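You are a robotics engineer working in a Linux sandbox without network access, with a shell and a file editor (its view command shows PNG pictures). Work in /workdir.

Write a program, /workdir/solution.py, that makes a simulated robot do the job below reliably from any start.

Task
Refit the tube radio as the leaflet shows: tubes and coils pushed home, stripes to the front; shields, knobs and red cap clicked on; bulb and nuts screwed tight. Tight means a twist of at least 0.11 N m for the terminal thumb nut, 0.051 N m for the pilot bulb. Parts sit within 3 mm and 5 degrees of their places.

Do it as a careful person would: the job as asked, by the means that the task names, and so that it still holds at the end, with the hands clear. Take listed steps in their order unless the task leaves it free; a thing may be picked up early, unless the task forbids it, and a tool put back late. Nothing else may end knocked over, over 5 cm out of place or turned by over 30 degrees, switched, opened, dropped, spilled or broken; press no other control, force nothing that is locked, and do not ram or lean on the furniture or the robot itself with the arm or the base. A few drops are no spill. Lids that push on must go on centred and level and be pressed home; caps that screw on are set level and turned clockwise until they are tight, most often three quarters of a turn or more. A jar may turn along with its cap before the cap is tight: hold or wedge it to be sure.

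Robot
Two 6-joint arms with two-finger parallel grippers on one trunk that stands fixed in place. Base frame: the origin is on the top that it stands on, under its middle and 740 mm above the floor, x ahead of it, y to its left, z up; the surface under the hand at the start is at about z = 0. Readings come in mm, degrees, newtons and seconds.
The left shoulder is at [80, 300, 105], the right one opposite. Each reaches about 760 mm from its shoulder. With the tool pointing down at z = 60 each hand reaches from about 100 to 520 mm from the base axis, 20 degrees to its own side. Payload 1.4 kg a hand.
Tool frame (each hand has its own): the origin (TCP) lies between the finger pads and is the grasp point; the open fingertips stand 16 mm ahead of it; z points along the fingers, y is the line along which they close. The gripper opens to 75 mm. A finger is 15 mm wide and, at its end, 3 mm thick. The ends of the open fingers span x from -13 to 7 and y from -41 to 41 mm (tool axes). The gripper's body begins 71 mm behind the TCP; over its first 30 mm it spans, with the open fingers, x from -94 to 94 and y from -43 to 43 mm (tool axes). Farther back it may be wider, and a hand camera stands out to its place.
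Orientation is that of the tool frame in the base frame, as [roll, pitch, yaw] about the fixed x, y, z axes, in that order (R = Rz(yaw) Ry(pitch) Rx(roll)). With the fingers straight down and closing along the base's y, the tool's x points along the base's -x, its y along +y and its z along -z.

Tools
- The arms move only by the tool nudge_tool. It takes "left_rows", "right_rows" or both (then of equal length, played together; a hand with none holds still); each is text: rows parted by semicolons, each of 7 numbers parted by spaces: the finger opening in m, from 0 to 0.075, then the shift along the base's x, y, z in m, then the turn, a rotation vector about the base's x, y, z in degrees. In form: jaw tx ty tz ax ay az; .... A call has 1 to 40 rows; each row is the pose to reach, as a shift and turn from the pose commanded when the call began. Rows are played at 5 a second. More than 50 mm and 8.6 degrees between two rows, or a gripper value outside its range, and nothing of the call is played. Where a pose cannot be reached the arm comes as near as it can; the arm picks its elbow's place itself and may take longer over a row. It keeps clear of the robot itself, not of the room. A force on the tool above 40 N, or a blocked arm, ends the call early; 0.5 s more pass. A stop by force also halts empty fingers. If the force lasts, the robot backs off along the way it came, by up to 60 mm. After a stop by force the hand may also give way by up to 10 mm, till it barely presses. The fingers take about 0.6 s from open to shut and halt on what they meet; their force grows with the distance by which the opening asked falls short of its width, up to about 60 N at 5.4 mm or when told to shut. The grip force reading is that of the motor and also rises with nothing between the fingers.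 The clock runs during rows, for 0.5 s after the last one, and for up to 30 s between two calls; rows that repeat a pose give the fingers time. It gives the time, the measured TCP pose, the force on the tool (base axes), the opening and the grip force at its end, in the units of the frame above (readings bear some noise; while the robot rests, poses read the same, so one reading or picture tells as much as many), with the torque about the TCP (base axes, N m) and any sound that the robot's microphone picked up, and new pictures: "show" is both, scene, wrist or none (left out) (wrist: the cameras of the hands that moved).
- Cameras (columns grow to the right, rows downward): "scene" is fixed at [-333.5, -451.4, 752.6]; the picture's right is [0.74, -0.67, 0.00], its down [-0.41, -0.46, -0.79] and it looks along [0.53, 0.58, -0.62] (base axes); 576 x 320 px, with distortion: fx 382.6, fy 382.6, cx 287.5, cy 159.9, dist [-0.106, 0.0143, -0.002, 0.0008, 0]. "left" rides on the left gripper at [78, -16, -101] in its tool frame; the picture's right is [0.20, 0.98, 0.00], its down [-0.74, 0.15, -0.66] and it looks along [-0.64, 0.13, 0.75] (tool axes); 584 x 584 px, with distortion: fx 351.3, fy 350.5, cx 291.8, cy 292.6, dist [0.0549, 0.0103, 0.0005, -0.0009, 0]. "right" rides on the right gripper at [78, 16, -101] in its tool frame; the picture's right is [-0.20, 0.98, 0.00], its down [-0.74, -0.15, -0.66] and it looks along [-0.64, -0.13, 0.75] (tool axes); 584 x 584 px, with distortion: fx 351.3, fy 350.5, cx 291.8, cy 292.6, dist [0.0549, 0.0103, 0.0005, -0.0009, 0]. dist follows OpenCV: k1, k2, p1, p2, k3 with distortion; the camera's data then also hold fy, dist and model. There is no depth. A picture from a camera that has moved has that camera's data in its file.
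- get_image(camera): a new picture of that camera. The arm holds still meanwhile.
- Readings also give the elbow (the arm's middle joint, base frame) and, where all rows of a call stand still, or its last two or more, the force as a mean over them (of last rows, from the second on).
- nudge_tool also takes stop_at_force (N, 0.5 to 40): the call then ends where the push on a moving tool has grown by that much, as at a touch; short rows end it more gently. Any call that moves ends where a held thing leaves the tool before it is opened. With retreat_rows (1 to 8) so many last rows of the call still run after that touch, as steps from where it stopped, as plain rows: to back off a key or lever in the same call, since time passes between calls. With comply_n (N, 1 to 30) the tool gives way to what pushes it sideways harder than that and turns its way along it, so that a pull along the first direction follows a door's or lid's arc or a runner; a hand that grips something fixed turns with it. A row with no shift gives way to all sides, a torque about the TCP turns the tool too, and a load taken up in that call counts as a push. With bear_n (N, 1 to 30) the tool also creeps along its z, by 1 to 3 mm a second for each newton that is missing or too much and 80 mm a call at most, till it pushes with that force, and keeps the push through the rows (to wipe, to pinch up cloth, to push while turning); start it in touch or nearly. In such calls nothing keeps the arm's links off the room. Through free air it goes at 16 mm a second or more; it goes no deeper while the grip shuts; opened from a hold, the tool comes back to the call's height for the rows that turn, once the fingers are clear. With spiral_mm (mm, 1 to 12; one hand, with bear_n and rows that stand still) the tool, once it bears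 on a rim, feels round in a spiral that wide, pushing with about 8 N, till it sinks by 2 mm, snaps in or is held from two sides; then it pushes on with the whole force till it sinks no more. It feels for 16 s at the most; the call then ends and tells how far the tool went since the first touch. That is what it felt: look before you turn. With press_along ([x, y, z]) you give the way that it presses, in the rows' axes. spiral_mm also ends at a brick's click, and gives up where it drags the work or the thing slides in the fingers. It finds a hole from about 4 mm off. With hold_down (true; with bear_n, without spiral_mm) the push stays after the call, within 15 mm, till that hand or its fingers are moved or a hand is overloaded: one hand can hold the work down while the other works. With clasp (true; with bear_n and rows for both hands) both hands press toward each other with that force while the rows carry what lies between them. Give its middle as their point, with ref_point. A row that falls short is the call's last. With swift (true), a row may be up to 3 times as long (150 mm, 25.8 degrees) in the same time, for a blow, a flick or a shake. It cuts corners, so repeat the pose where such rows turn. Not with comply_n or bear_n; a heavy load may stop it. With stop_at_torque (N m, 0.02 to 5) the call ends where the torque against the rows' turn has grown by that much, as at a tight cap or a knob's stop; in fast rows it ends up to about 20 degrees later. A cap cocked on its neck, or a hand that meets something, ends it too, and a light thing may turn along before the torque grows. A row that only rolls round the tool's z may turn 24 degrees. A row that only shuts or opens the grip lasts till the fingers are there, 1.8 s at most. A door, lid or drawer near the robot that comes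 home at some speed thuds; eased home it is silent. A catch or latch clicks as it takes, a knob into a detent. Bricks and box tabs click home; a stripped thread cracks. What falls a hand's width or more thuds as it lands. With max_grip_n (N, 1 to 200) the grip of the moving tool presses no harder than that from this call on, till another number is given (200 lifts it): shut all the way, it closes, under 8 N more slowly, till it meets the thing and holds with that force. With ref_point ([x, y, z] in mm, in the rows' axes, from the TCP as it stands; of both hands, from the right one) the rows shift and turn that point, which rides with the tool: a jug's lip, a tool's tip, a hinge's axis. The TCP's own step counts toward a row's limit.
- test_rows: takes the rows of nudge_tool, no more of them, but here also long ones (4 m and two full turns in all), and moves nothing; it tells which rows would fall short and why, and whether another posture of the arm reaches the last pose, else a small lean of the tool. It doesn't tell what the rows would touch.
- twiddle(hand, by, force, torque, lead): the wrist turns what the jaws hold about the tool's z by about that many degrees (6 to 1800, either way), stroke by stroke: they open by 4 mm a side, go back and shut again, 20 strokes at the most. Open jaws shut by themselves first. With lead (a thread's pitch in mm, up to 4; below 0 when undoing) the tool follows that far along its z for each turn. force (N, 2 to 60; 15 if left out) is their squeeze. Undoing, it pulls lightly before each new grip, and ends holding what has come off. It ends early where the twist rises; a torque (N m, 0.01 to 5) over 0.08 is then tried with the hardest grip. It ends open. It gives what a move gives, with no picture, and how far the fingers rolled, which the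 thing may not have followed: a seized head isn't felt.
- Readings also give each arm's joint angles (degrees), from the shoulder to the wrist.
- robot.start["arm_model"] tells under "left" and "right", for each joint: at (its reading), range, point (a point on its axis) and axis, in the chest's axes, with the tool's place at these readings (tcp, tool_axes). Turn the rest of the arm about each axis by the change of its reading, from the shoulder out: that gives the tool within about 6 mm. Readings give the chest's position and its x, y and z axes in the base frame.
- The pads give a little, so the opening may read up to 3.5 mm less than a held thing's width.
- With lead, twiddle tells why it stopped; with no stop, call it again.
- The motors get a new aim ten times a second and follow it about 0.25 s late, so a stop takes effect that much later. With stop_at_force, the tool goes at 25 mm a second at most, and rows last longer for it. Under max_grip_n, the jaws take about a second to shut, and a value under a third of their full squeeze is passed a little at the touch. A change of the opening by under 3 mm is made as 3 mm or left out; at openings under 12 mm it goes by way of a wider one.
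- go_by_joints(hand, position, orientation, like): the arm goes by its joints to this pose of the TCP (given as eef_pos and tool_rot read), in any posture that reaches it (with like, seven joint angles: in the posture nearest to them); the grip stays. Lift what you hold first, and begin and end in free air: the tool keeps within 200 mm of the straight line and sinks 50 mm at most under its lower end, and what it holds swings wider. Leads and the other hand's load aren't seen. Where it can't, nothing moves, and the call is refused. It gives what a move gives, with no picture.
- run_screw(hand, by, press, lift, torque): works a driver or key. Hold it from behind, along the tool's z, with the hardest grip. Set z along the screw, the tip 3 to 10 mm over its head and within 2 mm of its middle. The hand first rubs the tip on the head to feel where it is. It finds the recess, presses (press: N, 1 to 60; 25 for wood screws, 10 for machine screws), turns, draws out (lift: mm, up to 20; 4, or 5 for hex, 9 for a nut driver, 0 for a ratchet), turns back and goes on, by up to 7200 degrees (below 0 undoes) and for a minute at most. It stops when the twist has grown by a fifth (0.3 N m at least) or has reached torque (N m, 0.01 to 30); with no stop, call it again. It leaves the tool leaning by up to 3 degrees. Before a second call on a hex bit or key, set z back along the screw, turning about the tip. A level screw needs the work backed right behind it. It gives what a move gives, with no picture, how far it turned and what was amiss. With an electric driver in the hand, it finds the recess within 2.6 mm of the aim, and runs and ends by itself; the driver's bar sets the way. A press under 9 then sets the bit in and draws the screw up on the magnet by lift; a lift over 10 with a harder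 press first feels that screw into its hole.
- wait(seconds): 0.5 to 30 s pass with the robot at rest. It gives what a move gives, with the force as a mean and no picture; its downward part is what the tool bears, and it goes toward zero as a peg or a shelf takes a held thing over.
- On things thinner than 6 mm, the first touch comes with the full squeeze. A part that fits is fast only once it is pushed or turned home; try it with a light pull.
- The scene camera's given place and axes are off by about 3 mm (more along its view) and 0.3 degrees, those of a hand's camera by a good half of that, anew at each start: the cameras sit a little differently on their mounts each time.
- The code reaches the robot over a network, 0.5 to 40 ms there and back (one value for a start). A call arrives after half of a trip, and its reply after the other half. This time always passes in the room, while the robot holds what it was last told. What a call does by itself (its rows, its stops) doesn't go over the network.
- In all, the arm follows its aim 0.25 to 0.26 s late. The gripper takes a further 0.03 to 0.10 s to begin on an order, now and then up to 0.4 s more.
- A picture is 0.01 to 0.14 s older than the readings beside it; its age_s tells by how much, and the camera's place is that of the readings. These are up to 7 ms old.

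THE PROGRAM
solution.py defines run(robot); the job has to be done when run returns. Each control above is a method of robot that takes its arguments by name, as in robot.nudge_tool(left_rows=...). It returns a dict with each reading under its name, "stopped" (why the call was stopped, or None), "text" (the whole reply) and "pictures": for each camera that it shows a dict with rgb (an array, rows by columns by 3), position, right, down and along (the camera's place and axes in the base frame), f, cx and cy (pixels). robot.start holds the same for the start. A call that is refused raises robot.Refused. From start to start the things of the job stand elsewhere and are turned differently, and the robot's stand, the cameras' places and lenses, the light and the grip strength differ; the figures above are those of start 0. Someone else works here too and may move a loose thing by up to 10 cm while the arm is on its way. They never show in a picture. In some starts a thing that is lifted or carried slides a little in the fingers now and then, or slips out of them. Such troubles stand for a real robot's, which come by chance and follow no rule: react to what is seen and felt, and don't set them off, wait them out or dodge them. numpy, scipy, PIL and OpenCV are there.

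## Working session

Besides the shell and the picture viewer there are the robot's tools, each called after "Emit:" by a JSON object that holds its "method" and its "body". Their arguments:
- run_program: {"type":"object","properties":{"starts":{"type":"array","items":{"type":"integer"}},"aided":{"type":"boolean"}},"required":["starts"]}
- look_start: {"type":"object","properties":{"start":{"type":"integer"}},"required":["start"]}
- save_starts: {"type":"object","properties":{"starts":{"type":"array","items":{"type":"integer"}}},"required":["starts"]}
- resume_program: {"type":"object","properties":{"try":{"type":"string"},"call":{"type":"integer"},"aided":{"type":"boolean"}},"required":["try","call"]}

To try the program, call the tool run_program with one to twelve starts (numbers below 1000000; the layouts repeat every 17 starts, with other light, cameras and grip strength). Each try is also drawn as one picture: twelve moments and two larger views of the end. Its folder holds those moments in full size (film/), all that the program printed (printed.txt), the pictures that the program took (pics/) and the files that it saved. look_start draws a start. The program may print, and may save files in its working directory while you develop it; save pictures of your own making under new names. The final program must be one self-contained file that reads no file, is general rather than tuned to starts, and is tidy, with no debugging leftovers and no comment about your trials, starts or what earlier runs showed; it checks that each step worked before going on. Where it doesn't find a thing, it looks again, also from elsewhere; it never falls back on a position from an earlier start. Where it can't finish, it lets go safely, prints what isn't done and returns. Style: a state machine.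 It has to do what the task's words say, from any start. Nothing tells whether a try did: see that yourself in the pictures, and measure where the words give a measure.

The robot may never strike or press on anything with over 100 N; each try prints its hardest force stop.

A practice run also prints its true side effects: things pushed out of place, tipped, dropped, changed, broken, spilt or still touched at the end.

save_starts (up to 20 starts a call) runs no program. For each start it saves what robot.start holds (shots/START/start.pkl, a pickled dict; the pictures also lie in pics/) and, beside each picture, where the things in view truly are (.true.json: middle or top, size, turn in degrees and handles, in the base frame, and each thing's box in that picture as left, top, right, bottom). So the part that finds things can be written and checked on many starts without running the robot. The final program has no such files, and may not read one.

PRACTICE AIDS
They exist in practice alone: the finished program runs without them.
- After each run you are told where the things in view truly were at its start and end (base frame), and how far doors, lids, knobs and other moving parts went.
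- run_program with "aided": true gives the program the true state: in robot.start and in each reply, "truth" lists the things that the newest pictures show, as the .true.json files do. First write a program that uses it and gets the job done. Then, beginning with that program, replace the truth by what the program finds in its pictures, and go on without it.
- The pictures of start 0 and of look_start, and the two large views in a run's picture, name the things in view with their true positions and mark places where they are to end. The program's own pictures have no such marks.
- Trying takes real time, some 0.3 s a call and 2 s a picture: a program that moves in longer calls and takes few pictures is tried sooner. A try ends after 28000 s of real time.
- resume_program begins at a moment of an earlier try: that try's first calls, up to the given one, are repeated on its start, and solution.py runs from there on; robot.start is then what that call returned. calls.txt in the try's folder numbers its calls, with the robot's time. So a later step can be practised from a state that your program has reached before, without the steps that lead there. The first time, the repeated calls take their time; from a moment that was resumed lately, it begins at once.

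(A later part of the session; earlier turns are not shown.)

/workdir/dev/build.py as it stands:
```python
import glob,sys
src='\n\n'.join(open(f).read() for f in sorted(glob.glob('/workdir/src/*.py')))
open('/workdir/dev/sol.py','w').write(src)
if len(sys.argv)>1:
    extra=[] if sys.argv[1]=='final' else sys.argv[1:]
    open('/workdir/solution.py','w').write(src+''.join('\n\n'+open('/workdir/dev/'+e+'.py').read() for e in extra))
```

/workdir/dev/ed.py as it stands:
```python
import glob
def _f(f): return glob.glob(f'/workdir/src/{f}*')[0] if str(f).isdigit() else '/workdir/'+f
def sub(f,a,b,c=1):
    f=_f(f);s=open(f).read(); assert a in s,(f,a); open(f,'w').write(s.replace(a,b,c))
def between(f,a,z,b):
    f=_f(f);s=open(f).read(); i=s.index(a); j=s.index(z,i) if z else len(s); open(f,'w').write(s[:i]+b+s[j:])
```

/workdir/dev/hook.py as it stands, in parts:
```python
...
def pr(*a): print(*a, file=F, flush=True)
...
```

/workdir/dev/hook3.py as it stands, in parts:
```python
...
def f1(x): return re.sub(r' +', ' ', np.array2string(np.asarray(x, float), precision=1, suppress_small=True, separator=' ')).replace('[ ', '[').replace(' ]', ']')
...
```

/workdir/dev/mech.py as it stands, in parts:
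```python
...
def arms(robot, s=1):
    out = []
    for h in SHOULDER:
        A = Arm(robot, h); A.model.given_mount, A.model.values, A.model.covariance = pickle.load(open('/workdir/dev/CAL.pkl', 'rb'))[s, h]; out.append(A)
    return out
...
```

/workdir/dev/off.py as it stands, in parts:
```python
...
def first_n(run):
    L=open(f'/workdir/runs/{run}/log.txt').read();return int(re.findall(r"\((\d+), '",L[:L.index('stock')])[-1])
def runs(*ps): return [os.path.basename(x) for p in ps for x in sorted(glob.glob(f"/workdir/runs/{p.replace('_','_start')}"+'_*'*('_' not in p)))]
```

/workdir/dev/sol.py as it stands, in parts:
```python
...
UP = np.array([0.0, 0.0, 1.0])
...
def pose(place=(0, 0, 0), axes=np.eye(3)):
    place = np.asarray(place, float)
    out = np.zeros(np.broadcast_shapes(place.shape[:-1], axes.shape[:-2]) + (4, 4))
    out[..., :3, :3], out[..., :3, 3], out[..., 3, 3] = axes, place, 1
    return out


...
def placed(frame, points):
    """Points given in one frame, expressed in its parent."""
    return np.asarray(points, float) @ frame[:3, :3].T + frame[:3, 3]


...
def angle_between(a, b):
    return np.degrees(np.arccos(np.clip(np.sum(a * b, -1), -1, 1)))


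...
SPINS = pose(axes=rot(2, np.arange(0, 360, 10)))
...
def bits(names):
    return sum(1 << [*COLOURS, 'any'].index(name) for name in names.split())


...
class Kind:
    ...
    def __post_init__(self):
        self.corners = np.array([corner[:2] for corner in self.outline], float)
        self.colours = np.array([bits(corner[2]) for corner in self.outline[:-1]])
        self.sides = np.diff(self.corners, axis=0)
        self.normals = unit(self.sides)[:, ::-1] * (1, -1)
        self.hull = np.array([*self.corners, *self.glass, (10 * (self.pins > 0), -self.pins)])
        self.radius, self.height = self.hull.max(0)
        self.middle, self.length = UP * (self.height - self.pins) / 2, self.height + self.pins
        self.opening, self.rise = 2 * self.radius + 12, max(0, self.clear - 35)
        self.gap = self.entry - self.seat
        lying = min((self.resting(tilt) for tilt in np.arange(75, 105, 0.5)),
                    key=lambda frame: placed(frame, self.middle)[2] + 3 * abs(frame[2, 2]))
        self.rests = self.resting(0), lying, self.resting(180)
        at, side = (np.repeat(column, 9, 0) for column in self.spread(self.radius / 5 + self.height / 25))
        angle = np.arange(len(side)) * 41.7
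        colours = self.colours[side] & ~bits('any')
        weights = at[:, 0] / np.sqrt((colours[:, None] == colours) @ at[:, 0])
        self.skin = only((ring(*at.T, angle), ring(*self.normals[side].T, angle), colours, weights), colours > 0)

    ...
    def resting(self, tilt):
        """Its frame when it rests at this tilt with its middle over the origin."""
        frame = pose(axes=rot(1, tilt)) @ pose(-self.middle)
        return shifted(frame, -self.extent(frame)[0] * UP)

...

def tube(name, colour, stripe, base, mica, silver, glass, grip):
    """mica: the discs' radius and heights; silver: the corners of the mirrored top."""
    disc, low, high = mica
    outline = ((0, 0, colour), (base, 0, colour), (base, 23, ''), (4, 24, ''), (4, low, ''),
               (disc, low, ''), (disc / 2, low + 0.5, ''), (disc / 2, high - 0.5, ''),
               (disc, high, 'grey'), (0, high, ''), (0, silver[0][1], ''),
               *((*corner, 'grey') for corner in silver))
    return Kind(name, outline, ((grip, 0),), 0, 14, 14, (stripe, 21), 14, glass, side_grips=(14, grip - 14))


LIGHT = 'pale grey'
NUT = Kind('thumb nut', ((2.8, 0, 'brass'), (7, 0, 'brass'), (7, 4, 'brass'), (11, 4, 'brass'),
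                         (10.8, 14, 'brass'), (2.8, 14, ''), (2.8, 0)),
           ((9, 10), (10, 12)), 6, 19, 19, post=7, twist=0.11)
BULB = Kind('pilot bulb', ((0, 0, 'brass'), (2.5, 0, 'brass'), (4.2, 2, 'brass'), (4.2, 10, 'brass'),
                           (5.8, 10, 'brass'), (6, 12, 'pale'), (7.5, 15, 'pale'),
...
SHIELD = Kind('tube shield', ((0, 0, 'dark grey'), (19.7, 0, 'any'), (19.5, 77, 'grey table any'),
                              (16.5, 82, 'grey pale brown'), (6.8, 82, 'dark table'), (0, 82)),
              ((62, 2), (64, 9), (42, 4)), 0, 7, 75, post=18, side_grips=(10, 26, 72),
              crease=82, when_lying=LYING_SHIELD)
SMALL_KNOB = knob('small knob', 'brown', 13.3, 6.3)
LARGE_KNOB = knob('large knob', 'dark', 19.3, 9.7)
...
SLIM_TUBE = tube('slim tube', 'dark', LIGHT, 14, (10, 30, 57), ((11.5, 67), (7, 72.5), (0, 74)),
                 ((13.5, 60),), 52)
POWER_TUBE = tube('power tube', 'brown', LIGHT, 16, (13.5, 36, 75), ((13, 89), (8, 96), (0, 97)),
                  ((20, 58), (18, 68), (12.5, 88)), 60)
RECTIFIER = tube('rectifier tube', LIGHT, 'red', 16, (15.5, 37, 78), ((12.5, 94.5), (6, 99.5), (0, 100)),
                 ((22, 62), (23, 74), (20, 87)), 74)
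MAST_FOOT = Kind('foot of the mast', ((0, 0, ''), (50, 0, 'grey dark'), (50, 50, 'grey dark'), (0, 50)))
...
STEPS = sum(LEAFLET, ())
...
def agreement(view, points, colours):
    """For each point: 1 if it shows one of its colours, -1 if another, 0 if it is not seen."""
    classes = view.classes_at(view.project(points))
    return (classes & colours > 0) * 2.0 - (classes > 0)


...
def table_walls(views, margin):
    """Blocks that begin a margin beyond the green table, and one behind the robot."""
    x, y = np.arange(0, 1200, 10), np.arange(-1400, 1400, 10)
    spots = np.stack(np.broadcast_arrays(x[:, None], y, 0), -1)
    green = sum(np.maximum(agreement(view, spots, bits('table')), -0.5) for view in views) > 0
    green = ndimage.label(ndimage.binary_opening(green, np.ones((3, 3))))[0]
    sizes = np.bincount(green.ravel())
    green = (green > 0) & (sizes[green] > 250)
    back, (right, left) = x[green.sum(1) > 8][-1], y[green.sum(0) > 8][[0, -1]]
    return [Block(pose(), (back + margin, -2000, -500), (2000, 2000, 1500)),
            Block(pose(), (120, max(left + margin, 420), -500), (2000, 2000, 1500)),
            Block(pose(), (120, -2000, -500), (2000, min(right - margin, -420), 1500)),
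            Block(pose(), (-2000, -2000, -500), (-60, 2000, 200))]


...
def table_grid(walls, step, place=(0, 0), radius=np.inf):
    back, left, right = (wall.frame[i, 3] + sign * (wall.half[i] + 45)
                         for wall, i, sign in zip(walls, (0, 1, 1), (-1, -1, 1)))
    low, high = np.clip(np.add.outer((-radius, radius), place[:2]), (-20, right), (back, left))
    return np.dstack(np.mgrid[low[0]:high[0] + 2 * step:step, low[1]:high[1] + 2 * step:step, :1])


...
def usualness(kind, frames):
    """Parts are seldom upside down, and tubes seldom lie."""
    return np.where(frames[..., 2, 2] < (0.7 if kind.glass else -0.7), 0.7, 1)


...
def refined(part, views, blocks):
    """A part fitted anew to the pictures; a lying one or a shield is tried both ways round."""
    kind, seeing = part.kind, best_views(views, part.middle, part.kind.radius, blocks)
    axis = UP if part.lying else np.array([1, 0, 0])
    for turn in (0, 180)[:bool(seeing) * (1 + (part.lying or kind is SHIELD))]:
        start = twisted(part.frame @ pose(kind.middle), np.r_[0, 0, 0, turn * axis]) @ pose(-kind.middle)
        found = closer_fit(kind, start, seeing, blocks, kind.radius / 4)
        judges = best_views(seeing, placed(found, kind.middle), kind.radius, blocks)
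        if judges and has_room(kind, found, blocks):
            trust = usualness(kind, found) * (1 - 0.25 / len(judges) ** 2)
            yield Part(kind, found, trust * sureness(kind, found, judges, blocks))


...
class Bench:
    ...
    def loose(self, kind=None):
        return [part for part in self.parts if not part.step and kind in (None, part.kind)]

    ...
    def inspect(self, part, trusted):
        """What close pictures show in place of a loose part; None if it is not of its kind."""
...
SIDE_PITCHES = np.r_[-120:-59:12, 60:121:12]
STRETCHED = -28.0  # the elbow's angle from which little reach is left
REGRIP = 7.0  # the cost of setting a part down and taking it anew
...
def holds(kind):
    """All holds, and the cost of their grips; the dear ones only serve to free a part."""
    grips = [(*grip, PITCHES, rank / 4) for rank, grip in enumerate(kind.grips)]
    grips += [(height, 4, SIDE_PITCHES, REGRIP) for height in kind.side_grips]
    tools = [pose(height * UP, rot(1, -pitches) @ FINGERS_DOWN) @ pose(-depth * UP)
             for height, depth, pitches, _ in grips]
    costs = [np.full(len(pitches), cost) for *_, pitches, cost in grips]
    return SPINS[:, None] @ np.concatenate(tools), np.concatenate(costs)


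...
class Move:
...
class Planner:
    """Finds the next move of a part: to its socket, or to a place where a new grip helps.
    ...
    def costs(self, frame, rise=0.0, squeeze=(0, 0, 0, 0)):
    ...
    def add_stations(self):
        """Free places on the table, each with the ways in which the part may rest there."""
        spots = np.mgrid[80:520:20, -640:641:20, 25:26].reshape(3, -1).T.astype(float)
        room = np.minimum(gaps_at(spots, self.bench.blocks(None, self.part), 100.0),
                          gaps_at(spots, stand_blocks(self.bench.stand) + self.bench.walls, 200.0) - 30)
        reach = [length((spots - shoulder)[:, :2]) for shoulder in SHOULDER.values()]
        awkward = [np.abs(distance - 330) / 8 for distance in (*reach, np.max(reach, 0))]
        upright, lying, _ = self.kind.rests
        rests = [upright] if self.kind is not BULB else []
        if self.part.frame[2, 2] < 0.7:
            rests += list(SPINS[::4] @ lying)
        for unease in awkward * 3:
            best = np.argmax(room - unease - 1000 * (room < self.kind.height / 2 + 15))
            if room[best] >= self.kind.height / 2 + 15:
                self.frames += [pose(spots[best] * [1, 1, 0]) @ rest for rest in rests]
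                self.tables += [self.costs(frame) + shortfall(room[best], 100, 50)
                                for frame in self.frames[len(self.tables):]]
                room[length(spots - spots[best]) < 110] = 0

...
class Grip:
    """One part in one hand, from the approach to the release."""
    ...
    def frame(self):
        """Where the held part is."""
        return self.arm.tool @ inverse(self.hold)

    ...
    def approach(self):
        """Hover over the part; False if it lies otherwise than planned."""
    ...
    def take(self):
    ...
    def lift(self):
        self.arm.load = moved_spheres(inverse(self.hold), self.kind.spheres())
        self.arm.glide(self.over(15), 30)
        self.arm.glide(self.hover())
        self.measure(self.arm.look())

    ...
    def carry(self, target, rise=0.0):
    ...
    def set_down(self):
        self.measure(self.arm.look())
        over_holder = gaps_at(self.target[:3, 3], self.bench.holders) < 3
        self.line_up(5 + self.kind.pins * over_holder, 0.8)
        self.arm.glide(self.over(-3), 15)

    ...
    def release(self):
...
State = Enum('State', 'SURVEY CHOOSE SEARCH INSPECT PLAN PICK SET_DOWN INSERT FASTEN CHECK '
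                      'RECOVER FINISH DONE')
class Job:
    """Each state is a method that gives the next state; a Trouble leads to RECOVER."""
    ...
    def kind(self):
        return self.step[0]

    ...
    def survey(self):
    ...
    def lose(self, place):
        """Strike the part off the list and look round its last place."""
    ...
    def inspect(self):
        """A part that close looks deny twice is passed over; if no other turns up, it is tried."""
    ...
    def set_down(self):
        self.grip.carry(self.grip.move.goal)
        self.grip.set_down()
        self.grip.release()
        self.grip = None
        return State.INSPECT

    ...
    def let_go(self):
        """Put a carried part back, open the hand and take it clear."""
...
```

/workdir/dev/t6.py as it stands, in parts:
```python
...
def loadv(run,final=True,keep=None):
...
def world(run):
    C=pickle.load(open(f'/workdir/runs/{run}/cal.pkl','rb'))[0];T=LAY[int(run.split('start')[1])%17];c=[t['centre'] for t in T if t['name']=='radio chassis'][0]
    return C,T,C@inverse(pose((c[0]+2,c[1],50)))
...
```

```bash
cd /workdir/dev; python - <<'E'
from ed import *
sub(30,"""NUT = Kind('thumb nut', ((2.8, 0, 'brass'), (7, 0, 'brass'), (7, 4, 'brass'), (11, 4, 'brass'),
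                         (10.8, 14, 'brass'), (2.8, 14, ''), (2.8, 0)),
           ((9, 10), (10, 12)), 6, 19, 19, post=7, twist=0.11)
""","""NUT = Kind('thumb nut', ((2.8, 7, ''), (2.8, 0, 'brass'), (8, 0, 'brass'), (8, 3, 'brass'),
                         (11, 4.6, 'brass'), (10.8, 14, 'brass'), (2.8, 14, ''), (2.8, 7)),
           ((9, 10), (10, 12)), 6, 19, 19, post=7, twist=0.11, crease=3)
""")
sub(30,"""        self.gap = self.entry - self.seat
""","""        self.gap, self.squat = self.entry - self.seat, self.height < 2 * self.radius
""")
sub(70,"""for height in kind.side_grips]
""","""for height in kind.side_grips]
    grips += [(kind.height - 11, 9, FOOT_PITCHES, REGRIP)] * bool(kind.squat)
""")
sub(70,"""STRETCHED =""","""FOOT_PITCHES = np.r_[-150:-129:5, 130:151:5]
STRETCHED =""")
sub(70,"""        if self.part.frame[2, 2] < 0.7:
""","""        if self.part.frame[2, 2] < -0.7 and self.kind.squat:
            lying = self.kind.resting(102)  # so low, the hand turns it less; it tips the rest of the way
        if self.part.frame[2, 2] < 0.7:
""")
sub(44,'''    """Parts are seldom upside down, and tubes seldom lie."""
    return np.where(frames[..., 2, 2] < (0.7 if kind.glass else -0.7), 0.7, 1)
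''','''    """Parts are seldom upside down, and tubes seldom lie. A nut looks much the same either way up."""
    return np.where(frames[..., 2, 2] < (0.7 if kind.glass else -0.7), 0.97 if kind is NUT else 0.7, 1)
''')
sub(44,'''a lying one or a shield is tried both ways round."""''','''one that is easily mistaken is tried both ways round."""''')
sub(44,"(part.lying or kind is SHIELD))]","(part.lying or kind.squat or kind is SHIELD))]")
E
python build.py; export OMP_NUM_THREADS=1 OPENBLAS_NUM_THREADS=1; (python up1.py thumb_nut small_knob large_knob > /tmp/a.txt &  python up1.py red_cap tube_shield red_coil slim_tube power_tube rectifier_tube > /tmp/b.txt; wait); grep -E "^thumb|knob 2" /tmp/a.txt; cut -c1-230 /tmp/b.txt | grep -vE "tube 2|\(280"
```

```text
thumb nut 2 (160, -130) l c31 p-135 mid3,12 w0 tool 45>33 low 1.8t>3.4t to 102 | r c10 p-54 mid-2,14 w0 tool 48>54 low 4.2t>27.9b to 0S
thumb nut 2 (230, 80) l c31 p-135 mid3,12 w0 tool 45>33 low 1.8t>3.4t to 102 | r c10 p-54 mid-2,14 w0 tool 48>54 low 4.2t>27.9b to 0S
thumb nut 2 (-10, -110) r c40 p-130 mid3,12 w0 tool 50>28 low 1.8t>3.7t to 102 | r c10 p-54 mid-2,14 w0 tool 48>54 low 4.2t>27.9b to 0S
thumb nut 2 (280, -500) r c32 p150 mid-2,12 w0 tool 30>48 low 1.7t>3.6t to 102 | l c11 p-54 mid-2,14 w0 tool 48>54 low 4.2t>27.9b to 0S
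thumb nut 1 (160, -130) l c15 p110 mid2,9 w0 tool 20>20 low 3.7t>3.7t to 90 | l c8 p54 mid2,14 w0 tool 36>54 low 3.8t>50.8b to 0S
thumb nut 1 (230, 80) l c15 p110 mid2,9 w0 tool 20>20 low 3.7t>3.7t to 90 | l c8 p54 mid2,14 w0 tool 36>54 low 3.8t>50.8b to 0S
thumb nut 1 (-10, -110) r c11 p-48 mid-2,14 w0 tool 43>48 low 0.9t>38.5b to 0S
thumb nut 1 (280, -500) r c15 p110 mid2,9 w0 tool 20>20 low 3.7t>3.7t to 90 | l c8 p-42 mid-2,14 w0 tool 48>42 low 3.8t>49.4b to 0S
small knob 2 (160, -130) l c29 p-130 mid-1,8 w-4 tool 50>28 low -1.1t>3.5t to 102 | r c13 p-54 mid-3,13 w0 tool 48>54 low 4.3t>28.3b to 0S
small knob 2 (230, 80) l c29 p-130 mid-1,8 w-4 tool 50>28 low -1.1t>3.5t to 102 | r c13 p-54 mid-3,13 w0 tool 48>54 low 4.3t>28.3b to 0S
small knob 2 (-10, -110) r c38 p-130 mid-1,8 w-4 tool 50>28 low -1.1t>3.5t to 102 | r c13 p-54 mid-3,13 w0 tool 48>54 low 4.3t>28.3b to 0S
small knob 2 (280, -500) r c33 p-130 mid-1,8 w-4 tool 50>28 low -1.1t>3.5t to 102 | r c13 p-54 mid-3,13 w0 tool 48>54 low 4.3t>28.3b to 0S
large knob 2 (160, -130) l c25 p-130 mid-1,8 w-4 tool 50>28 low -1.1t>9.3t to 102 | l c10 p60 mid3,13 w0 tool 42>60 low 0.7b>36.1b to 0S
large knob 2 (230, 80) r c25 p150 mid1,7 w-4 tool 30>48 low -1.2t>9.2t to 102 | l c9 p60 mid3,13 w0 tool 42>60 low 0.7b>36.1b to 0S
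large knob 2 (-10, -110) r c42 p150 mid1,7 w-4 tool 30>48 low -1.2t>9.2t to 102 | l c9 p60 mid3,13 w0 tool 42>60 low 0.7b>36.1b to 0S
large knob 2 (280, -500) r c25 p150 mid1,7 w-4 tool 30>48 low -1.2t>9.2t to 102 | l c9 p60 mid3,13 w0 tool 42>60 low 0.7b>36.1b to 0S
red cap 2 (160, -130) l c15 p-130 mid-3,9 w0 tool 50>38 low 8.1t>2.8b to 92 | l c8 p54 mid3,13 w0 tool 38>54 low 2.8b>7.2b to 0 | r c0 p12 mid1,8 w0 tool 12>12 low 11.4t>61.4t to 0S
red cap 2 (230, 80) l c15 p-130 mid-3,9 w0 tool 50>38 low 8.1t>2.8b to 92 | l c8 p54 mid3,13 w0 tool 38>54 low 2.8b>7.2b to 0 | r c0 p12 mid1,8 w0 tool 12>12 low 11.4t>61.4t to 0S
red cap 2 (-10, -110) r c29 p-130 mid-3,9 w0 tool 50>38 low 8.1t>2.8b to 92 | l c15 p-90 mid-3,6 w0 tool 2>2 low 3.2t>3.2t to 92 | l c8 p-42 mid-2,14 w0 tool 50>42 low 5.0t>5.7b to 0 | r c0 p12 mid1,8 w0 tool 12>12 low 11.4t>61.4t
red cap 1 (160, -130) r c15 p110 mid2,5 w0 tool 18>18 low 2.0t>2.0t to 92 | l c8 p-42 mid-2,14 w0 tool 50>42 low 5.0t>5.7b to 0 | r c0 p12 mid1,8 w0 tool 12>12 low 11.4t>61.4t to 0S
red cap 1 (230, 80) r c15 p110 mid2,5 w0 tool 18>18 low 2.0t>2.0t to 92 | l c8 p-42 mid-2,14 w0 tool 50>42 low 5.0t>5.7b to 0 | r c0 p12 mid1,8 w0 tool 12>12 low 11.4t>61.4t to 0S
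red cap 1 (-10, -110) r c12 p-48 mid-3,13 w0 tool 45>48 low 1.6t>44.9b to 0S
tube shield 2 (160, -130) l c15 p-130 mid-18,-6 w0 tool 50>40 low 8.8t>4.5b to 90 | l c7 p60 mid18,12 w0 tool 30>60 low 4.4t>76.6b to 0S
tube shield 2 (230, 80) l c15 p-130 mid-18,-6 w0 tool 50>40 low 8.8t>4.5b to 90 | l c7 p60 mid18,12 w0 tool 30>60 low 4.4t>76.6b to 0S
tube shield 2 (-10, -110) r c32 p-130 mid-18,-6 w0 tool 50>40 low 8.8t>4.5b to 90 | r c14 p-90 mid-21,2 w0 tool 0>0 low 6.2t>6.2t to 90 | r c7 p-48 mid-16,16 w0 tool 42>48 low 5.3t>77.8b to 0S
tube shield 1 (160, -130) r c14 p130 mid16,-11 w0 tool 40>40 low 5.2t>5.2t to 90 | l c7 p54 mid17,14 w0 tool 36>54 low 4.4t>90.9b to 0S
tube shield 1 (230, 80) l c14 p110 mid20,-5 w0 tool 20>20 low 4.9t>4.9t to 90 | l c7 p60 mid18,12 w0 tool 30>60 low 4.4t>76.6b to 0S
tube shield 1 (-10, -110) r c12 p60 mid20,21 w0 tool 31>60 low 5.8t>82.1b to 0S
red coil 2 (160, -130) l c29 p-120 mid11,10 w0 tool 60>32 low 13.6b>2.4t to 88 | l c8 p60 mid25,23 w0 tool 27>60 low 7.9t>31.6b to 0 | r c0 p12 mid6,26 w0 tool 12>12 low 45.6t>81.6t to 0S
red coil 2 (230, 80) l c29 p-120 mid11,11 w0 tool 60>32 low 13.6b>2.4t to 88 | l c8 p60 mid25,23 w0 tool 27>60 low 7.9t>31.6b to 0 | r c0 p12 mid6,26 w0 tool 12>12 low 45.6t>81.6t to 0S
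red coil 2 (-10, -110) r c43 p-120 mid11,10 w0 tool 60>32 low 13.6b>2.4t to 88 | l c14 p-110 mid-27,-2 w0 tool 22>22 low 8.2t>8.2t to 88 | l c6 p48 mid22,27 w0 tool 39>48 low 2.8b>90.1t to 0S
red coil 1 (160, -130) r c14 p130 mid21,-17 w0 tool 43>43 low 2.0t>2.0t to 88 | l c6 p48 mid22,27 w0 tool 40>48 low 2.8b>90.1t to 0S
red coil 1 (230, 80) r c14 p130 mid21,-17 w0 tool 43>43 low 2.0t>2.0t to 88 | l c6 p48 mid22,27 w0 tool 40>48 low 2.8b>90.1t to 0S
red coil 1 (-10, -110) r c10 p60 mid25,23 w0 tool 27>60 low 7.9t>31.6b to 0 | r c0 p12 mid6,26 w0 tool 12>12 low 45.6t>81.6t to 0S
slim tube 1 (160, -130) NONE
slim tube 1 (230, 80) NONE
slim tube 1 (-10, -110) r c27 p-42 mid-15,16 w-4 tool 49>42 low -1.4t>40.5b to 0 | r c0 p12 mid5,22 w0 tool 12>12 low 49.6t>85.6t to 0S
power tube 1 (160, -130) r c15 p130 mid14,-12 w0 tool 44>44 low 4.5t>4.5t to 86 | l c8 p75 mid18,5 w0 tool 11>75 low 3.6t>3.5b to 0 | r c1 p18 mid6,18 w0 tool 18>18 low 57.4t>93.4t to 0S
power tube 1 (230, 80) l c15 p110 mid17,-6 w0 tool 24>24 low 3.5t>3.5t to 86 | r c8 p-36 mid-11,15 w0 tool 50>36 low 5.1t>57.1t to 0 | r c0 p18 mid6,18 w0 tool 18>18 low 57.4t>93.4t to 0S
power tube 1 (-10, -110) r c16 p54 mid15,11 w0 tool 32>54 low 3.1t>87.7b to 0S
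rectifier tube 1 (160, -130) l c11 p-75 mid-30,8 w0 tool 14>75 low 1.7t>12.5b to 0 | r c3 p30 mid15,27 w0 tool 30>30 low 71.4t>107.4t to 0S
rectifier tube 1 (230, 80) l c14 p110 mid29,-11 w0 tool 26>26 low 6.4t>6.4t to 84 | r c7 p-48 mid-23,21 w0 tool 36>48 low 6.8t>52.5b to 0 | r c0 p18 mid10,29 w0 tool 18>18 low 71.4t>107.4t to 0S
rectifier tube 1 (-10, -110) r c15 p60 mid27,15 w0 tool 25>60 low 6.0t>51.6b to 0 | r c0 p18 mid10,29 w0 tool 18>18 low 71.4t>107.4t to 0S
```

```bash
cd /workdir/dev; cat > up5.py <<'E'
from off import *
for run in runs('033','036','039'):
    n=first_n(run);V=loadv(run,True,lambda i,d:i<=n);C,T,W=world(run)
    x,y=np.arange(-200,100,4),np.arange(-600,600,10)
    spots=np.stack(np.broadcast_arrays(x[:,None],y,0),-1)
    g=sum(np.maximum(agreement(v,spots,bits('table')),-.5) for v in V)
    f=[x[np.argmax(c>0)] for c in g.T if (c>0).any() and (c[:np.argmax(c>0)][-3:]<0).any()]
    print(run,W[:2,3],len(f),np.percentile(f,(5,25,50)),flush=True)
E
export OMP_NUM_THREADS=1 OPENBLAS_NUM_THREADS=1; python up5.py
```

```text
033_start100 [-27.  -2.] 93 [-84. -84. -80.]
033_start101 [-15.   8.] 94 [-72. -72. -68.]
033_start104 [-15. -24.] 72 [-73.8 -72.  -72. ]
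033_start86 [ -1. -22.] 87 [-112. -108. -108.]
033_start91 [21. 28.] 90 [-36. -36. -36.]
033_start92 [-3.  8.] 117 [-64. -60. -60.]
033_start93 [-3.  0.] 105 [-64. -60. -60.]
033_start95 [-3.  2.] 93 [-64. -60. -60.]
033_start97 [21. -2.] 94 [-41.4 -36.  -36. ]
033_start99 [ -1. -22.] 91 [-112. -108. -104.]
036_start119 [-15.  -4.] 76 [-72. -72. -58.]
036_start122 [-3. -4.] 114 [-64. -60. -60.]
036_start123 [ -3. -28.] 102 [-64. -60. -60.]
036_start124 [-3. -4.] 83 [-60. -60. -60.]
036_start128 [33. 44.] 57 [-28. -28. -24.]
036_start130 [-3.  4.] 79 [-60. -60. -56.]
036_start131 [21. -2.] 92 [-40. -36. -36.]
036_start132 [-3. -4.] 89 [-64. -60. -60.]
036_start134 [-27.  -2.] 67 [-84. -84. -80.]
036_start140 [ -3. -16.] 98 [-64.6 -60.  -60. ]
039_start147 [-3. -8.] 80 [-60.2 -60.  -60. ]
```

```bash
cd /workdir/dev; python - <<'E'
from ed import *
sub(70,"FOOT_PITCHES, REGRIP)]","FOOT_PITCHES, 0.5)]")
sub(30,"silver, glass, grip):","silver, glass, *grips):")
sub(30,"((grip, 0),), 0, 14, 14, (stripe, 21), 14, glass, side_grips=(14, grip - 14))","grips, 0, 14, 14, (stripe, 21), 14, glass, side_grips=(14, grips[0][0] - 14))")
sub(30,"((13.5, 60),), 52)","((13.5, 60),), (52, 0), (46, 6))")
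sub(30,"(12.5, 88)), 60)","(12.5, 88)), (60, 0))")
sub(30,"(20, 87)), 74)","(20, 87)), (74, 0))")
sub(42,"np.arange(0, 1200, 10)","np.arange(-200, 1200, 10)")
sub(42,"back, (right, left) = x[green.sum(1) > 8][-1], ","(front, back), (right, left) = x[green.sum(1) > 8][[0, -1]], ")
sub(42,"(-60, 2000, 200))]","(min(front - 35, -65), 2000, 200))]")
sub(44,"""    back, left, right = (wall.frame[i, 3] + sign * (wall.half[i] + 45)
                         for wall, i, sign in zip(walls, (0, 1, 1), (-1, -1, 1)))
""","""    back, left, right, front = (wall.frame[i, 3] + sign * (wall.half[i] + 45)
                                for wall, i, sign in zip(walls, (0, 1, 1, 0), (-1, -1, 1, 1)))
""")
sub(44,"(-20, right)","(front, right)")
E
cat > upx.py <<'E'
LIMIT[:] = 9000, 25
N_ = int(os.getcwd().split('start')[1])
UPSET = {0: [(NUT, (78, 166)), (SMALL_KNOB, (86, 166)), (SLIM_TUBE, (None,))],
         1: [(NUT, (78, 166)), (LARGE_KNOB, (86, 166)), (POWER_TUBE, (None,))],
         2: [(NUT, (78, 166)), (SMALL_KNOB, (86, 166)), (LARGE_KNOB, (86, 166)), (RECTIFIER, (None,))]}[N_ % 3]
def upset(j, kind, tilts):
    b = j.bench; part = b.loose(kind)[0]; j.step = [s for s in STEPS if s[0] is kind][0]
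    for tilt in tilts:
        new = b.inspect(part, trusted=True)
        if new is None: pr('UPSET lost', kind.name); return part
        part = j.part = new; pr('UPSET', kind.name, f1(part.middle), 'tilt', round(angle_between(part.frame[:3, 2], UP)), 'to', tilt)
        P = Planner(b, part, j.home, [], REGRIP); P.add_stations()
        spots = list(dict.fromkeys(tuple(placed(f, kind.middle)[:2].round()) for f in P.frames[2:]))
        rest = kind.rests[1] if tilt is None else kind.resting(tilt)
        ends = [P.costs(pose((*s, 0))@sp@kind.resting(tilts[-1])).min(1, keepdims=True) for s in spots[:4] for sp in SPINS[::3]] if tilt != tilts[-1] else None
        best = (np.inf,)
        for s in spots[:6]:
            for sp in SPINS[::3]:
                F = pose((*s, 0))@sp@rest; there = P.costs(F); total = P.tables[0]+there.min(1, keepdims=True)
                c = total.min()+(0 if ends is None else np.min(P.costs(pose((*s, 0))@sp@kind.rests[1])+np.min(ends, 0)))
                if c < best[0]:
                    a, spin, h = np.unravel_index(np.argmin(total), total.shape)
                    best = (c, Move(c, b.arms[a], P.holds[spin, h], kind.opening, F@SPINS[np.argmin(there[a, :, h])-spin], False))
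        if len(best) < 2: pr('UPSET no move'); return part
        g = j.grip = Grip(b, part, best[1]); g.approach(); g.take(); g.lift(); g.carry(best[1].goal); g.set_down(); g.release(); j.grip = None
    return part
def run(robot):
    j = JOB[0] = Job(robot); j.survey(); b = j.bench; j.survey = lambda: j.lose(j.part.middle); j.finish = lambda: State.DONE
    for kind, tilts in UPSET:
        j.done = [s for s in STEPS if s is not [s for s in STEPS if s[0] is kind][0]]
        if not b.loose(kind): continue
        try: j.part = upset(j, kind, tilts)
        except Trouble as t:
            pr('UPSET trouble', t)
            if j.grip: j.let_go(); j.grip = None
        for p in b.loose(kind):
            if p is not j.part: p.step = [s for s in STEPS if s[0] is kind][-1]
        b.strays.add(kind); pr('UPSET over', f1(j.part.middle)); j.run()
E
python build.py hook kk hook3 upx; export OMP_NUM_THREADS=1 OPENBLAS_NUM_THREADS=1; (python up1.py thumb_nut small_knob > /tmp/a.txt &  python up1.py large_knob slim_tube > /tmp/b.txt; wait); cat /tmp/a.txt /tmp/b.txt | cut -c1-230| grep -vE "tube 2|\(280|\(230"
```

```text
thumb nut 2 (160, -130) l c18 p-135 mid3,12 w0 tool 45>33 low 1.8t>3.4t to 102 | r c10 p-54 mid-2,14 w0 tool 48>54 low 4.2t>27.9b to 0S
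thumb nut 2 (-10, -110) r c27 p-130 mid3,12 w0 tool 50>28 low 1.8t>3.7t to 102 | r c10 p-54 mid-2,14 w0 tool 48>54 low 4.2t>27.9b to 0S
thumb nut 1 (160, -130) l c15 p110 mid2,9 w0 tool 20>20 low 3.7t>3.7t to 90 | l c8 p54 mid2,14 w0 tool 36>54 low 3.8t>50.8b to 0S
thumb nut 1 (-10, -110) r c11 p-48 mid-2,14 w0 tool 43>48 low 0.9t>38.5b to 0S
small knob 2 (160, -130) l c22 p-135 mid1,10 w0 tool 45>33 low 1.8t>3.8t to 102 | r c13 p-54 mid-3,13 w0 tool 48>54 low 4.3t>28.3b to 0S
small knob 2 (-10, -110) r c32 p-130 mid1,10 w0 tool 50>28 low 1.8t>4.1t to 102 | r c13 p-54 mid-3,13 w0 tool 48>54 low 4.3t>28.3b to 0S
small knob 1 (160, -130) l c15 p110 mid2,8 w0 tool 14>14 low 4.5t>4.5t to 96 | l c8 p60 mid3,13 w0 tool 36>60 low 4.1t>36.1b to 0S
small knob 1 (-10, -110) r c15 p60 mid3,13 w0 tool 36>60 low 4.1t>36.1b to 0S
large knob 2 (160, -130) l c18 p-140 mid1,10 w0 tool 40>38 low 1.9t>7.4b to 102 | l c10 p60 mid3,13 w0 tool 42>60 low 0.7b>36.1b to 0S
large knob 2 (-10, -110) r c32 p150 mid-0,10 w0 tool 30>48 low 1.7t>9.8t to 102 | l c9 p60 mid3,13 w0 tool 42>60 low 0.7b>36.1b to 0S
large knob 1 (160, -130) l c15 p110 mid2,8 w0 tool 14>14 low 10.4t>10.4t to 96 | l c8 p60 mid3,13 w0 tool 36>60 low 10.0t>36.1b to 0S
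large knob 1 (-10, -110) r c21 p-48 mid-3,14 w0 tool 49>48 low 5.5t>38.9b to 0S
slim tube 1 (160, -130) l c16 p110 mid15,1 w0 tool 19>19 low 2.8t>2.8t to 90 | l c8 p60 mid14,14 w0 tool 31>60 low 1.9t>26.6b to 0 | r c0 p12 mid5,22 w0 tool 12>12 low 49.6t>85.6t to 0S
slim tube 1 (-10, -110) r c11 p60 mid14,14 w0 tool 31>60 low 1.9t>26.6b to 0 | r c0 p12 mid5,22 w0 tool 12>12 low 49.6t>85.6t to 0S
```

```bash
cd /workdir/dev; sed -i 's/j.survey = lambda: j.lose(j.part.middle); j.finish = lambda: State.DONE/Job.survey = lambda j: j.lose(j.part.middle); Job.finish = lambda j: State.DONE/' upx.py; python build.py hook kk hook3 upx
```

```text
(no output)
```

Emit:
{"method": "run_program", "body": {"starts": [159,160,161,162,163,164], "aided": true}}

```text
start 159: the program ran to its end; ended at 1437 s after 1502 calls; force stops 0; side effects: none; picture: runs/040_start159/film.png
truly, at the start (base frame, mm): terminal thumb nut middle [125.0, -2.0, 7.0], turned 57.0 degrees; terminal thumb nut middle [105.0, -86.0, 7.0], turned -3.0 degrees; red bulb cap middle [313.0, -588.0, 14.0], turned 89.0 degrees; small knob middle [262.0, -463.0, 10.0], turned -3.0 degrees; large knob middle [65.0, -484.0, 10.0], turned -91.0 degrees; small knob middle [596.0, -543.0, 10.0], turned -163.0 degrees; red coil middle [415.0, -550.0, 41.0], turned -90.0 degrees; yellow coil middle [415.0, -610.0, 41.0], turned -90.0 degrees; blue coil middle [415.0, -490.0, 41.0], turned -90.0 degrees; slim tube middle [339.0, 130.0, 50.0], turned -84.0 degrees; slim tube middle [347.0, 61.0, 50.0], turned -84.0 degrees; tube shield middle [149.0, -736.0, 20.0], turned 153.0 degrees; tube shield middle [373.0, -789.0, 20.0], turned 68.0 degrees; power tube middle [405.0, 173.0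, 62.0], turned -84.0 degrees; power tube middle [420.0, 33.0, 62.0], turned -84.0 degrees; rectifier tube middle [413.0, 103.0, 63.0], turned -84.0 degrees
truly, at the end (base frame, mm): terminal thumb nut middle [125.0, -2.0, 7.0], turned 57.0 degrees; terminal thumb nut middle [257.0, -88.0, 63.0], turned 18.0 degrees; pilot bulb middle [488.0, -491.0, 8.0], turned -81.0 degrees; small knob middle [257.0, -198.0, 63.0], turned -39.0 degrees; large knob middle [65.0, -484.0, 10.0], turned -91.0 degrees; small knob middle [596.0, -543.0, 10.0], turned -163.0 degrees; red coil middle [415.0, -550.0, 41.0], turned -90.0 degrees; yellow coil middle [415.0, -610.0, 41.0], turned -90.0 degrees; blue coil middle [415.0, -490.0, 41.0], turned -90.0 degrees; slim tube middle [339.0, 130.0, 50.0], turned -84.0 degrees; slim tube middle [323.0, -310.0, 80.0], turned -90.0 degrees; power tube middle [405.0, 173.0, 62.0], turned -84.0 degrees; power tube middle [420.0, 33.0, 62.0], turned -84.0 degrees; rectifier tube middle [413.0, 103.0, 63.0], turned -84.0 degrees; radio chassis middle [325.0, -240.0, 53.0], turned -90.0 degrees; leaflet middle [609.0, -233.0, 133.0], turned -94.0 degrees
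The thumb nut is not where it was.
The small knob is not where it was.
The small knob is not where it was.
Looking from elsewhere, as there is no free way for the arm.
The slim tube is not where it was.
The slim tube is not where it was.
Looking from elsewhere, as there is no free way for the arm.

start 160: the program ran to its end; ended at 1097 s after 1188 calls; force stops 0; side effects: none; picture: runs/040_start160/film.png
truly, at the start (base frame, mm): terminal thumb nut middle [228.0, 301.0, 7.0], turned 7.0 degrees; terminal thumb nut middle [147.0, 119.0, 7.0], turned -71.0 degrees; pilot bulb middle [346.0, -472.0, 8.0], turned -62.0 degrees; red bulb cap middle [475.0, -138.0, 14.0], turned 12.0 degrees; small knob middle [290.0, -473.0, 10.0], turned -33.0 degrees; large knob middle [171.0, -376.0, 10.0], turned 62.0 degrees; small knob middle [315.0, -557.0, 10.0], turned 170.0 degrees; red coil middle [465.0, -349.0, 41.0], turned -103.0 degrees; yellow coil middle [452.0, -408.0, 41.0], turned -103.0 degrees; blue coil middle [479.0, -291.0, 41.0], turned -103.0 degrees; slim tube middle [302.0, 311.0, 50.0], turned -91.0 degrees; tube shield middle [168.0, -503.0, 20.0], turned 128.0 degrees; tube shield middle [144.0, -123.0, 20.0], turned 79.0 degrees; power tube middle [373.0, 346.0, 62.0], turned -91.0 degrees; power tube middle [371.0, 206.0, 62.0], turned -91.0 degrees; rectifier tube middle [372.0, 276.0, 63.0], turned -91.0 degrees
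truly, at the end (base frame, mm): terminal thumb nut middle [228.0, 301.0, 7.0], turned 7.0 degrees; terminal thumb nut middle [257.0, 112.0, 63.0], turned 77.0 degrees; small knob middle [290.0, -473.0, 10.0], turned -33.0 degrees; large knob middle [257.0, -64.0, 63.0], turned 172.0 degrees; small knob middle [315.0, -557.0, 10.0], turned 170.0 degrees; red coil middle [465.0, -349.0, 41.0], turned -103.0 degrees; yellow coil middle [452.0, -408.0, 41.0], turned -103.0 degrees; slim tube middle [302.0, 311.0, 50.0], turned -91.0 degrees; slim tube middle [301.0, 241.0, 50.0], turned -91.0 degrees; tube shield middle [168.0, -503.0, 20.0], turned 128.0 degrees; tube shield middle [144.0, -123.0, 20.0], turned 79.0 degrees; power tube middle [373.0, 346.0, 62.0], turned -91.0 degrees; power tube middle [391.0, 15.0, 92.0], turned -90.0 degrees; rectifier tube middle [372.0, 276.0, 63.0], turned -91.0 degrees; radio chassis middle [325.0, -40.0, 53.0], turned -90.0 degrees; leaflet middle [616.0, 22.0, 133.0], turned -92.0 degrees
The thumb nut is not where it was.
The large knob is not where it was.
The power tube is not where it was.
The power tube is not where it was.

start 161: the program ran to its end; ended at 1331 s after 1560 calls; force stops 0; side effects: none; picture: runs/040_start161/film.png
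truly, at the start (base frame, mm): terminal thumb nut middle [515.0, 435.0, 7.0], turned -120.0 degrees; pilot bulb middle [228.0, -333.0, 8.0], turned 147.0 degrees; red bulb cap middle [229.0, -175.0, 14.0], turned -43.0 degrees; small knob middle [426.0, -227.0, 10.0], turned 178.0 degrees; large knob middle [293.0, -412.0, 10.0], turned -77.0 degrees; small knob middle [498.0, -224.0, 10.0], turned 19.0 degrees; red coil middle [324.0, -160.0, 41.0], turned -74.0 degrees; yellow coil middle [340.0, -217.0, 41.0], turned -74.0 degrees; blue coil middle [307.0, -102.0, 41.0], turned -74.0 degrees; slim tube middle [310.0, 513.0, 50.0], turned -95.0 degrees; slim tube middle [304.0, 443.0, 50.0], turned -95.0 degrees; tube shield middle [121.0, -133.0, 20.0], turned 17.0 degrees; tube shield middle [475.0, -102.0, 20.0], turned 86.0 degrees; power tube middle [383.0, 541.0, 62.0], turned -95.0 degrees; power tube middle [370.0, 402.0, 62.0], turned -95.0 degrees; rectifier tube middle [377.0, 471.0, 63.0], turned -95.0 degrees
truly, at the end (base frame, mm): terminal thumb nut middle [257.0, 312.0, 63.0], turned -53.0 degrees; terminal thumb nut middle [515.0, 435.0, 7.0], turned -120.0 degrees; pilot bulb middle [228.0, -333.0, 8.0], turned 147.0 degrees; small knob middle [257.0, 202.0, 63.0], turned -127.0 degrees; large knob middle [257.0, 136.0, 63.0], turned -93.0 degrees; small knob middle [498.0, -224.0, 10.0], turned 19.0 degrees; red coil middle [324.0, -159.0, 41.0], turned -74.0 degrees; yellow coil middle [340.0, -217.0, 41.0], turned -74.0 degrees; slim tube middle [310.0, 513.0, 50.0], turned -95.0 degrees; slim tube middle [304.0, 443.0, 50.0], turned -95.0 degrees; tube shield middle [121.0, -133.0, 20.0], turned 17.0 degrees; tube shield middle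 [475.0, -102.0, 20.0], turned 86.0 degrees; power tube middle [383.0, 541.0, 62.0], turned -95.0 degrees; power tube middle [370.0, 402.0, 62.0], turned -95.0 degrees; rectifier tube middle [392.0, 135.0, 93.0], turned -90.0 degrees; radio chassis middle [325.0, 160.0, 53.0], turned -90.0 degrees
The thumb nut is not where it was.
The small knob is not where it was.
The large knob is not where it was.
The rectifier tube is not where it was.

start 162: the program ran to its end; ended at 1275 s after 1418 calls; force stops 0; side effects: none; picture: runs/040_start162/film.png
truly, at the start (base frame, mm): terminal thumb nut middle [478.0, 251.0, 7.0], turned -2.0 degrees; terminal thumb nut middle [97.0, 452.0, 7.0], turned 172.0 degrees; pilot bulb middle [301.0, -74.0, 8.0], turned 18.0 degrees; red bulb cap middle [112.0, -82.0, 14.0], turned -133.0 degrees; large knob middle [267.0, -135.0, 10.0], turned 57.0 degrees; small knob middle [228.0, -52.0, 10.0], turned 35.0 degrees; yellow coil middle [405.0, -115.0, 41.0], turned -89.0 degrees; slim tube middle [241.0, 634.0, 50.0], turned -81.0 degrees; slim tube middle [252.0, 565.0, 50.0], turned -81.0 degrees; tube shield middle [143.0, 35.0, 20.0], turned -28.0 degrees; tube shield middle [379.0, -269.0, 20.0], turned 30.0 degrees; power tube middle [305.0, 679.0, 62.0], turned -81.0 degrees; power tube middle [327.0, 541.0, 62.0], turned -81.0 degrees; rectifier tube middle [316.0, 610.0, 63.0], turned -81.0 degrees; radio chassis middle [325.0, 260.0, 53.0], turned -90.0 degrees; leaflet middle [610.0, 336.0, 133.0], turned -88.0 degrees
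truly, at the end (base frame, mm): terminal thumb nut middle [256.0, 412.0, 63.0], turned 128.0 degrees; terminal thumb nut middle [97.0, 452.0, 7.0], turned 172.0 degrees; red bulb cap middle [112.0, -82.0, 14.0], turned -133.0 degrees; small knob middle [257.0, 302.0, 63.0], turned 48.0 degrees; small knob middle [228.0, -52.0, 10.0], turned 35.0 degrees; red coil middle [404.0, -55.0, 41.0], turned -89.0 degrees; blue coil middle [404.0, 5.0, 41.0], turned -89.0 degrees; slim tube middle [241.0, 634.0, 50.0], turned -81.0 degrees; slim tube middle [323.0, 190.0, 80.0], turned -90.0 degrees; tube shield middle [143.0, 35.0, 20.0], turned -28.0 degrees; tube shield middle [379.0, -269.0, 20.0], turned 30.0 degrees; power tube middle [305.0, 679.0, 62.0], turned -81.0 degrees; power tube middle [327.0, 541.0, 62.0], turned -81.0 degrees; rectifier tube middle [316.0, 610.0, 63.0], turned -81.0 degrees; radio chassis middle [325.0, 260.0, 53.0], turned -90.0 degrees; coil holder middle [405.0, -80.0, 10.0], turned -89.0 degrees
Looking from elsewhere, as there is no free way for the arm.
Looking from elsewhere, as there is no free way for the arm.
The thumb nut is not where it was.
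INSERT: the thumb nut does not go into its place.
The small knob is not where it was.
The slim tube is not where it was.
The slim tube is not where it was.

start 163: the program ran to its end; ended at 1096 s after 1242 calls; force stops 0; side effects: none; picture: runs/040_start163/film.png
truly, at the start (base frame, mm): terminal thumb nut middle [474.0, 351.0, 7.0], turned 115.0 degrees; terminal thumb nut middle [128.0, 181.0, 7.0], turned -151.0 degrees; pilot bulb middle [266.0, -410.0, 8.0], turned -108.0 degrees; red bulb cap middle [283.0, -293.0, 14.0], turned -145.0 degrees; large knob middle [126.0, -219.0, 10.0], turned -19.0 degrees; small knob middle [475.0, -70.0, 10.0], turned 108.0 degrees; red coil middle [406.0, -187.0, 41.0], turned -89.0 degrees; yellow coil middle [408.0, -247.0, 41.0], turned -89.0 degrees; blue coil middle [405.0, -127.0, 41.0], turned -89.0 degrees; slim tube middle [315.0, 436.0, 50.0], turned -56.0 degrees; tube shield middle [135.0, -26.0, 20.0], turned -125.0 degrees; tube shield middle [286.0, -204.0, 20.0], turned 5.0 degrees; power tube middle [392.0, 446.0, 62.0], turned -56.0 degrees; rectifier tube middle [353.0, 504.0, 63.0], turned -56.0 degrees; coil holder middle [407.0, -212.0, 10.0], turned -89.0 degrees; radio chassis middle [325.0, 110.0, 53.0], turned -90.0 degrees
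truly, at the end (base frame, mm): terminal thumb nut middle [257.0, 262.0, 63.0], turned -38.0 degrees; terminal thumb nut middle [128.0, 181.0, 7.0], turned -151.0 degrees; pilot bulb middle [266.0, -410.0, 8.0], turned -108.0 degrees; red bulb cap middle [283.0, -293.0, 14.0], turned -145.0 degrees; small knob middle [208.0, -279.0, 10.0], turned 2.0 degrees; large knob middle [257.0, 86.0, 63.0], turned -71.0 degrees; small knob middle [475.0, -70.0, 10.0], turned 108.0 degrees; red coil middle [406.0, -187.0, 41.0], turned -89.0 degrees; blue coil middle [405.0, -127.0, 41.0], turned -89.0 degrees; slim tube middle [315.0, 436.0, 50.0], turned -56.0 degrees; tube shield middle [135.0, -26.0, 20.0], turned -125.0 degrees; tube shield middle [286.0, -204.0, 20.0], turned 5.0 degrees; power tube middle [391.0, 165.0, 92.0], turned -90.0 degrees; power tube middle [392.0, 446.0, 62.0], turned -56.0 degrees; rectifier tube middle [353.0, 504.0, 63.0], turned -56.0 degrees; radio chassis middle [325.0, 110.0, 53.0], turned -90.0 degrees
The thumb nut is not where it was.
INSERT: the thumb nut does not go into its place.
The large knob is not where it was.
The power tube is not where it was.

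start 164: the program ran to its end; ended at 1828 s after 1911 calls; force stops 0; side effects: none; picture: runs/040_start164/film.png
truly, at the start (base frame, mm): terminal thumb nut middle [133.0, -47.0, 7.0], turned 123.0 degrees; terminal thumb nut middle [89.0, -154.0, 7.0], turned -24.0 degrees; pilot bulb middle [299.0, -654.0, 8.0], turned -120.0 degrees; red bulb cap middle [140.0, -606.0, 14.0], turned -83.0 degrees; small knob middle [148.0, -391.0, 10.0], turned 113.0 degrees; large knob middle [415.0, -769.0, 10.0], turned -86.0 degrees; small knob middle [160.0, -764.0, 10.0], turned 129.0 degrees; red coil middle [379.0, -532.0, 41.0], turned -86.0 degrees; yellow coil middle [383.0, -592.0, 41.0], turned -86.0 degrees; blue coil middle [375.0, -472.0, 41.0], turned -86.0 degrees; slim tube middle [374.0, 135.0, 50.0], turned -115.0 degrees; slim tube middle [344.0, 72.0, 50.0], turned -115.0 degrees; tube shield middle [484.0, -675.0, 20.0], turned -110.0 degrees; tube shield middle [157.0, -512.0, 20.0], turned -103.0 degrees; power tube middle [452.0, 137.0, 62.0], turned -115.0 degrees; power tube middle [393.0, 10.0, 62.0], turned -115.0 degrees
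truly, at the end (base frame, mm): terminal thumb nut middle [133.0, -47.0, 7.0], turned 123.0 degrees; terminal thumb nut middle [257.0, -88.0, 63.0], turned 139.0 degrees; red bulb cap middle [140.0, -606.0, 14.0], turned -83.0 degrees; small knob middle [257.0, -198.0, 63.0], turned 37.0 degrees; large knob middle [257.0, -264.0, 63.0], turned -1.0 degrees; small knob middle [160.0, -764.0, 10.0], turned 129.0 degrees; red coil middle [379.0, -532.0, 41.0], turned -86.0 degrees; yellow coil middle [383.0, -592.0, 41.0], turned -86.0 degrees; blue coil middle [375.0, -472.0, 41.0], turned -86.0 degrees; slim tube middle [373.0, 135.0, 50.0], turned -115.0 degrees; slim tube middle [344.0, 72.0, 50.0], turned -115.0 degrees; tube shield middle [484.0, -675.0, 20.0], turned -110.0 degrees; tube shield middle [157.0, -512.0, 20.0], turned -103.0 degrees; power tube middle [452.0, 137.0, 62.0], turned -115.0 degrees; power tube middle [392.0, 10.0, 62.0], turned -115.0 degrees; rectifier tube middle [392.0, -265.0, 93.0], turned -90.0 degrees
Looking from elsewhere, as there is no free way for the arm.
The thumb nut is not where it was.
The small knob is not where it was.
The small knob is not where it was.
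Looking from elsewhere, as there is no free way for the arm.
Looking from elsewhere, as there is no free way for the arm.
The large knob is not where it was.
The large knob is not where it was.
The large knob is not where it was.
The rectifier tube is not where it was.
```

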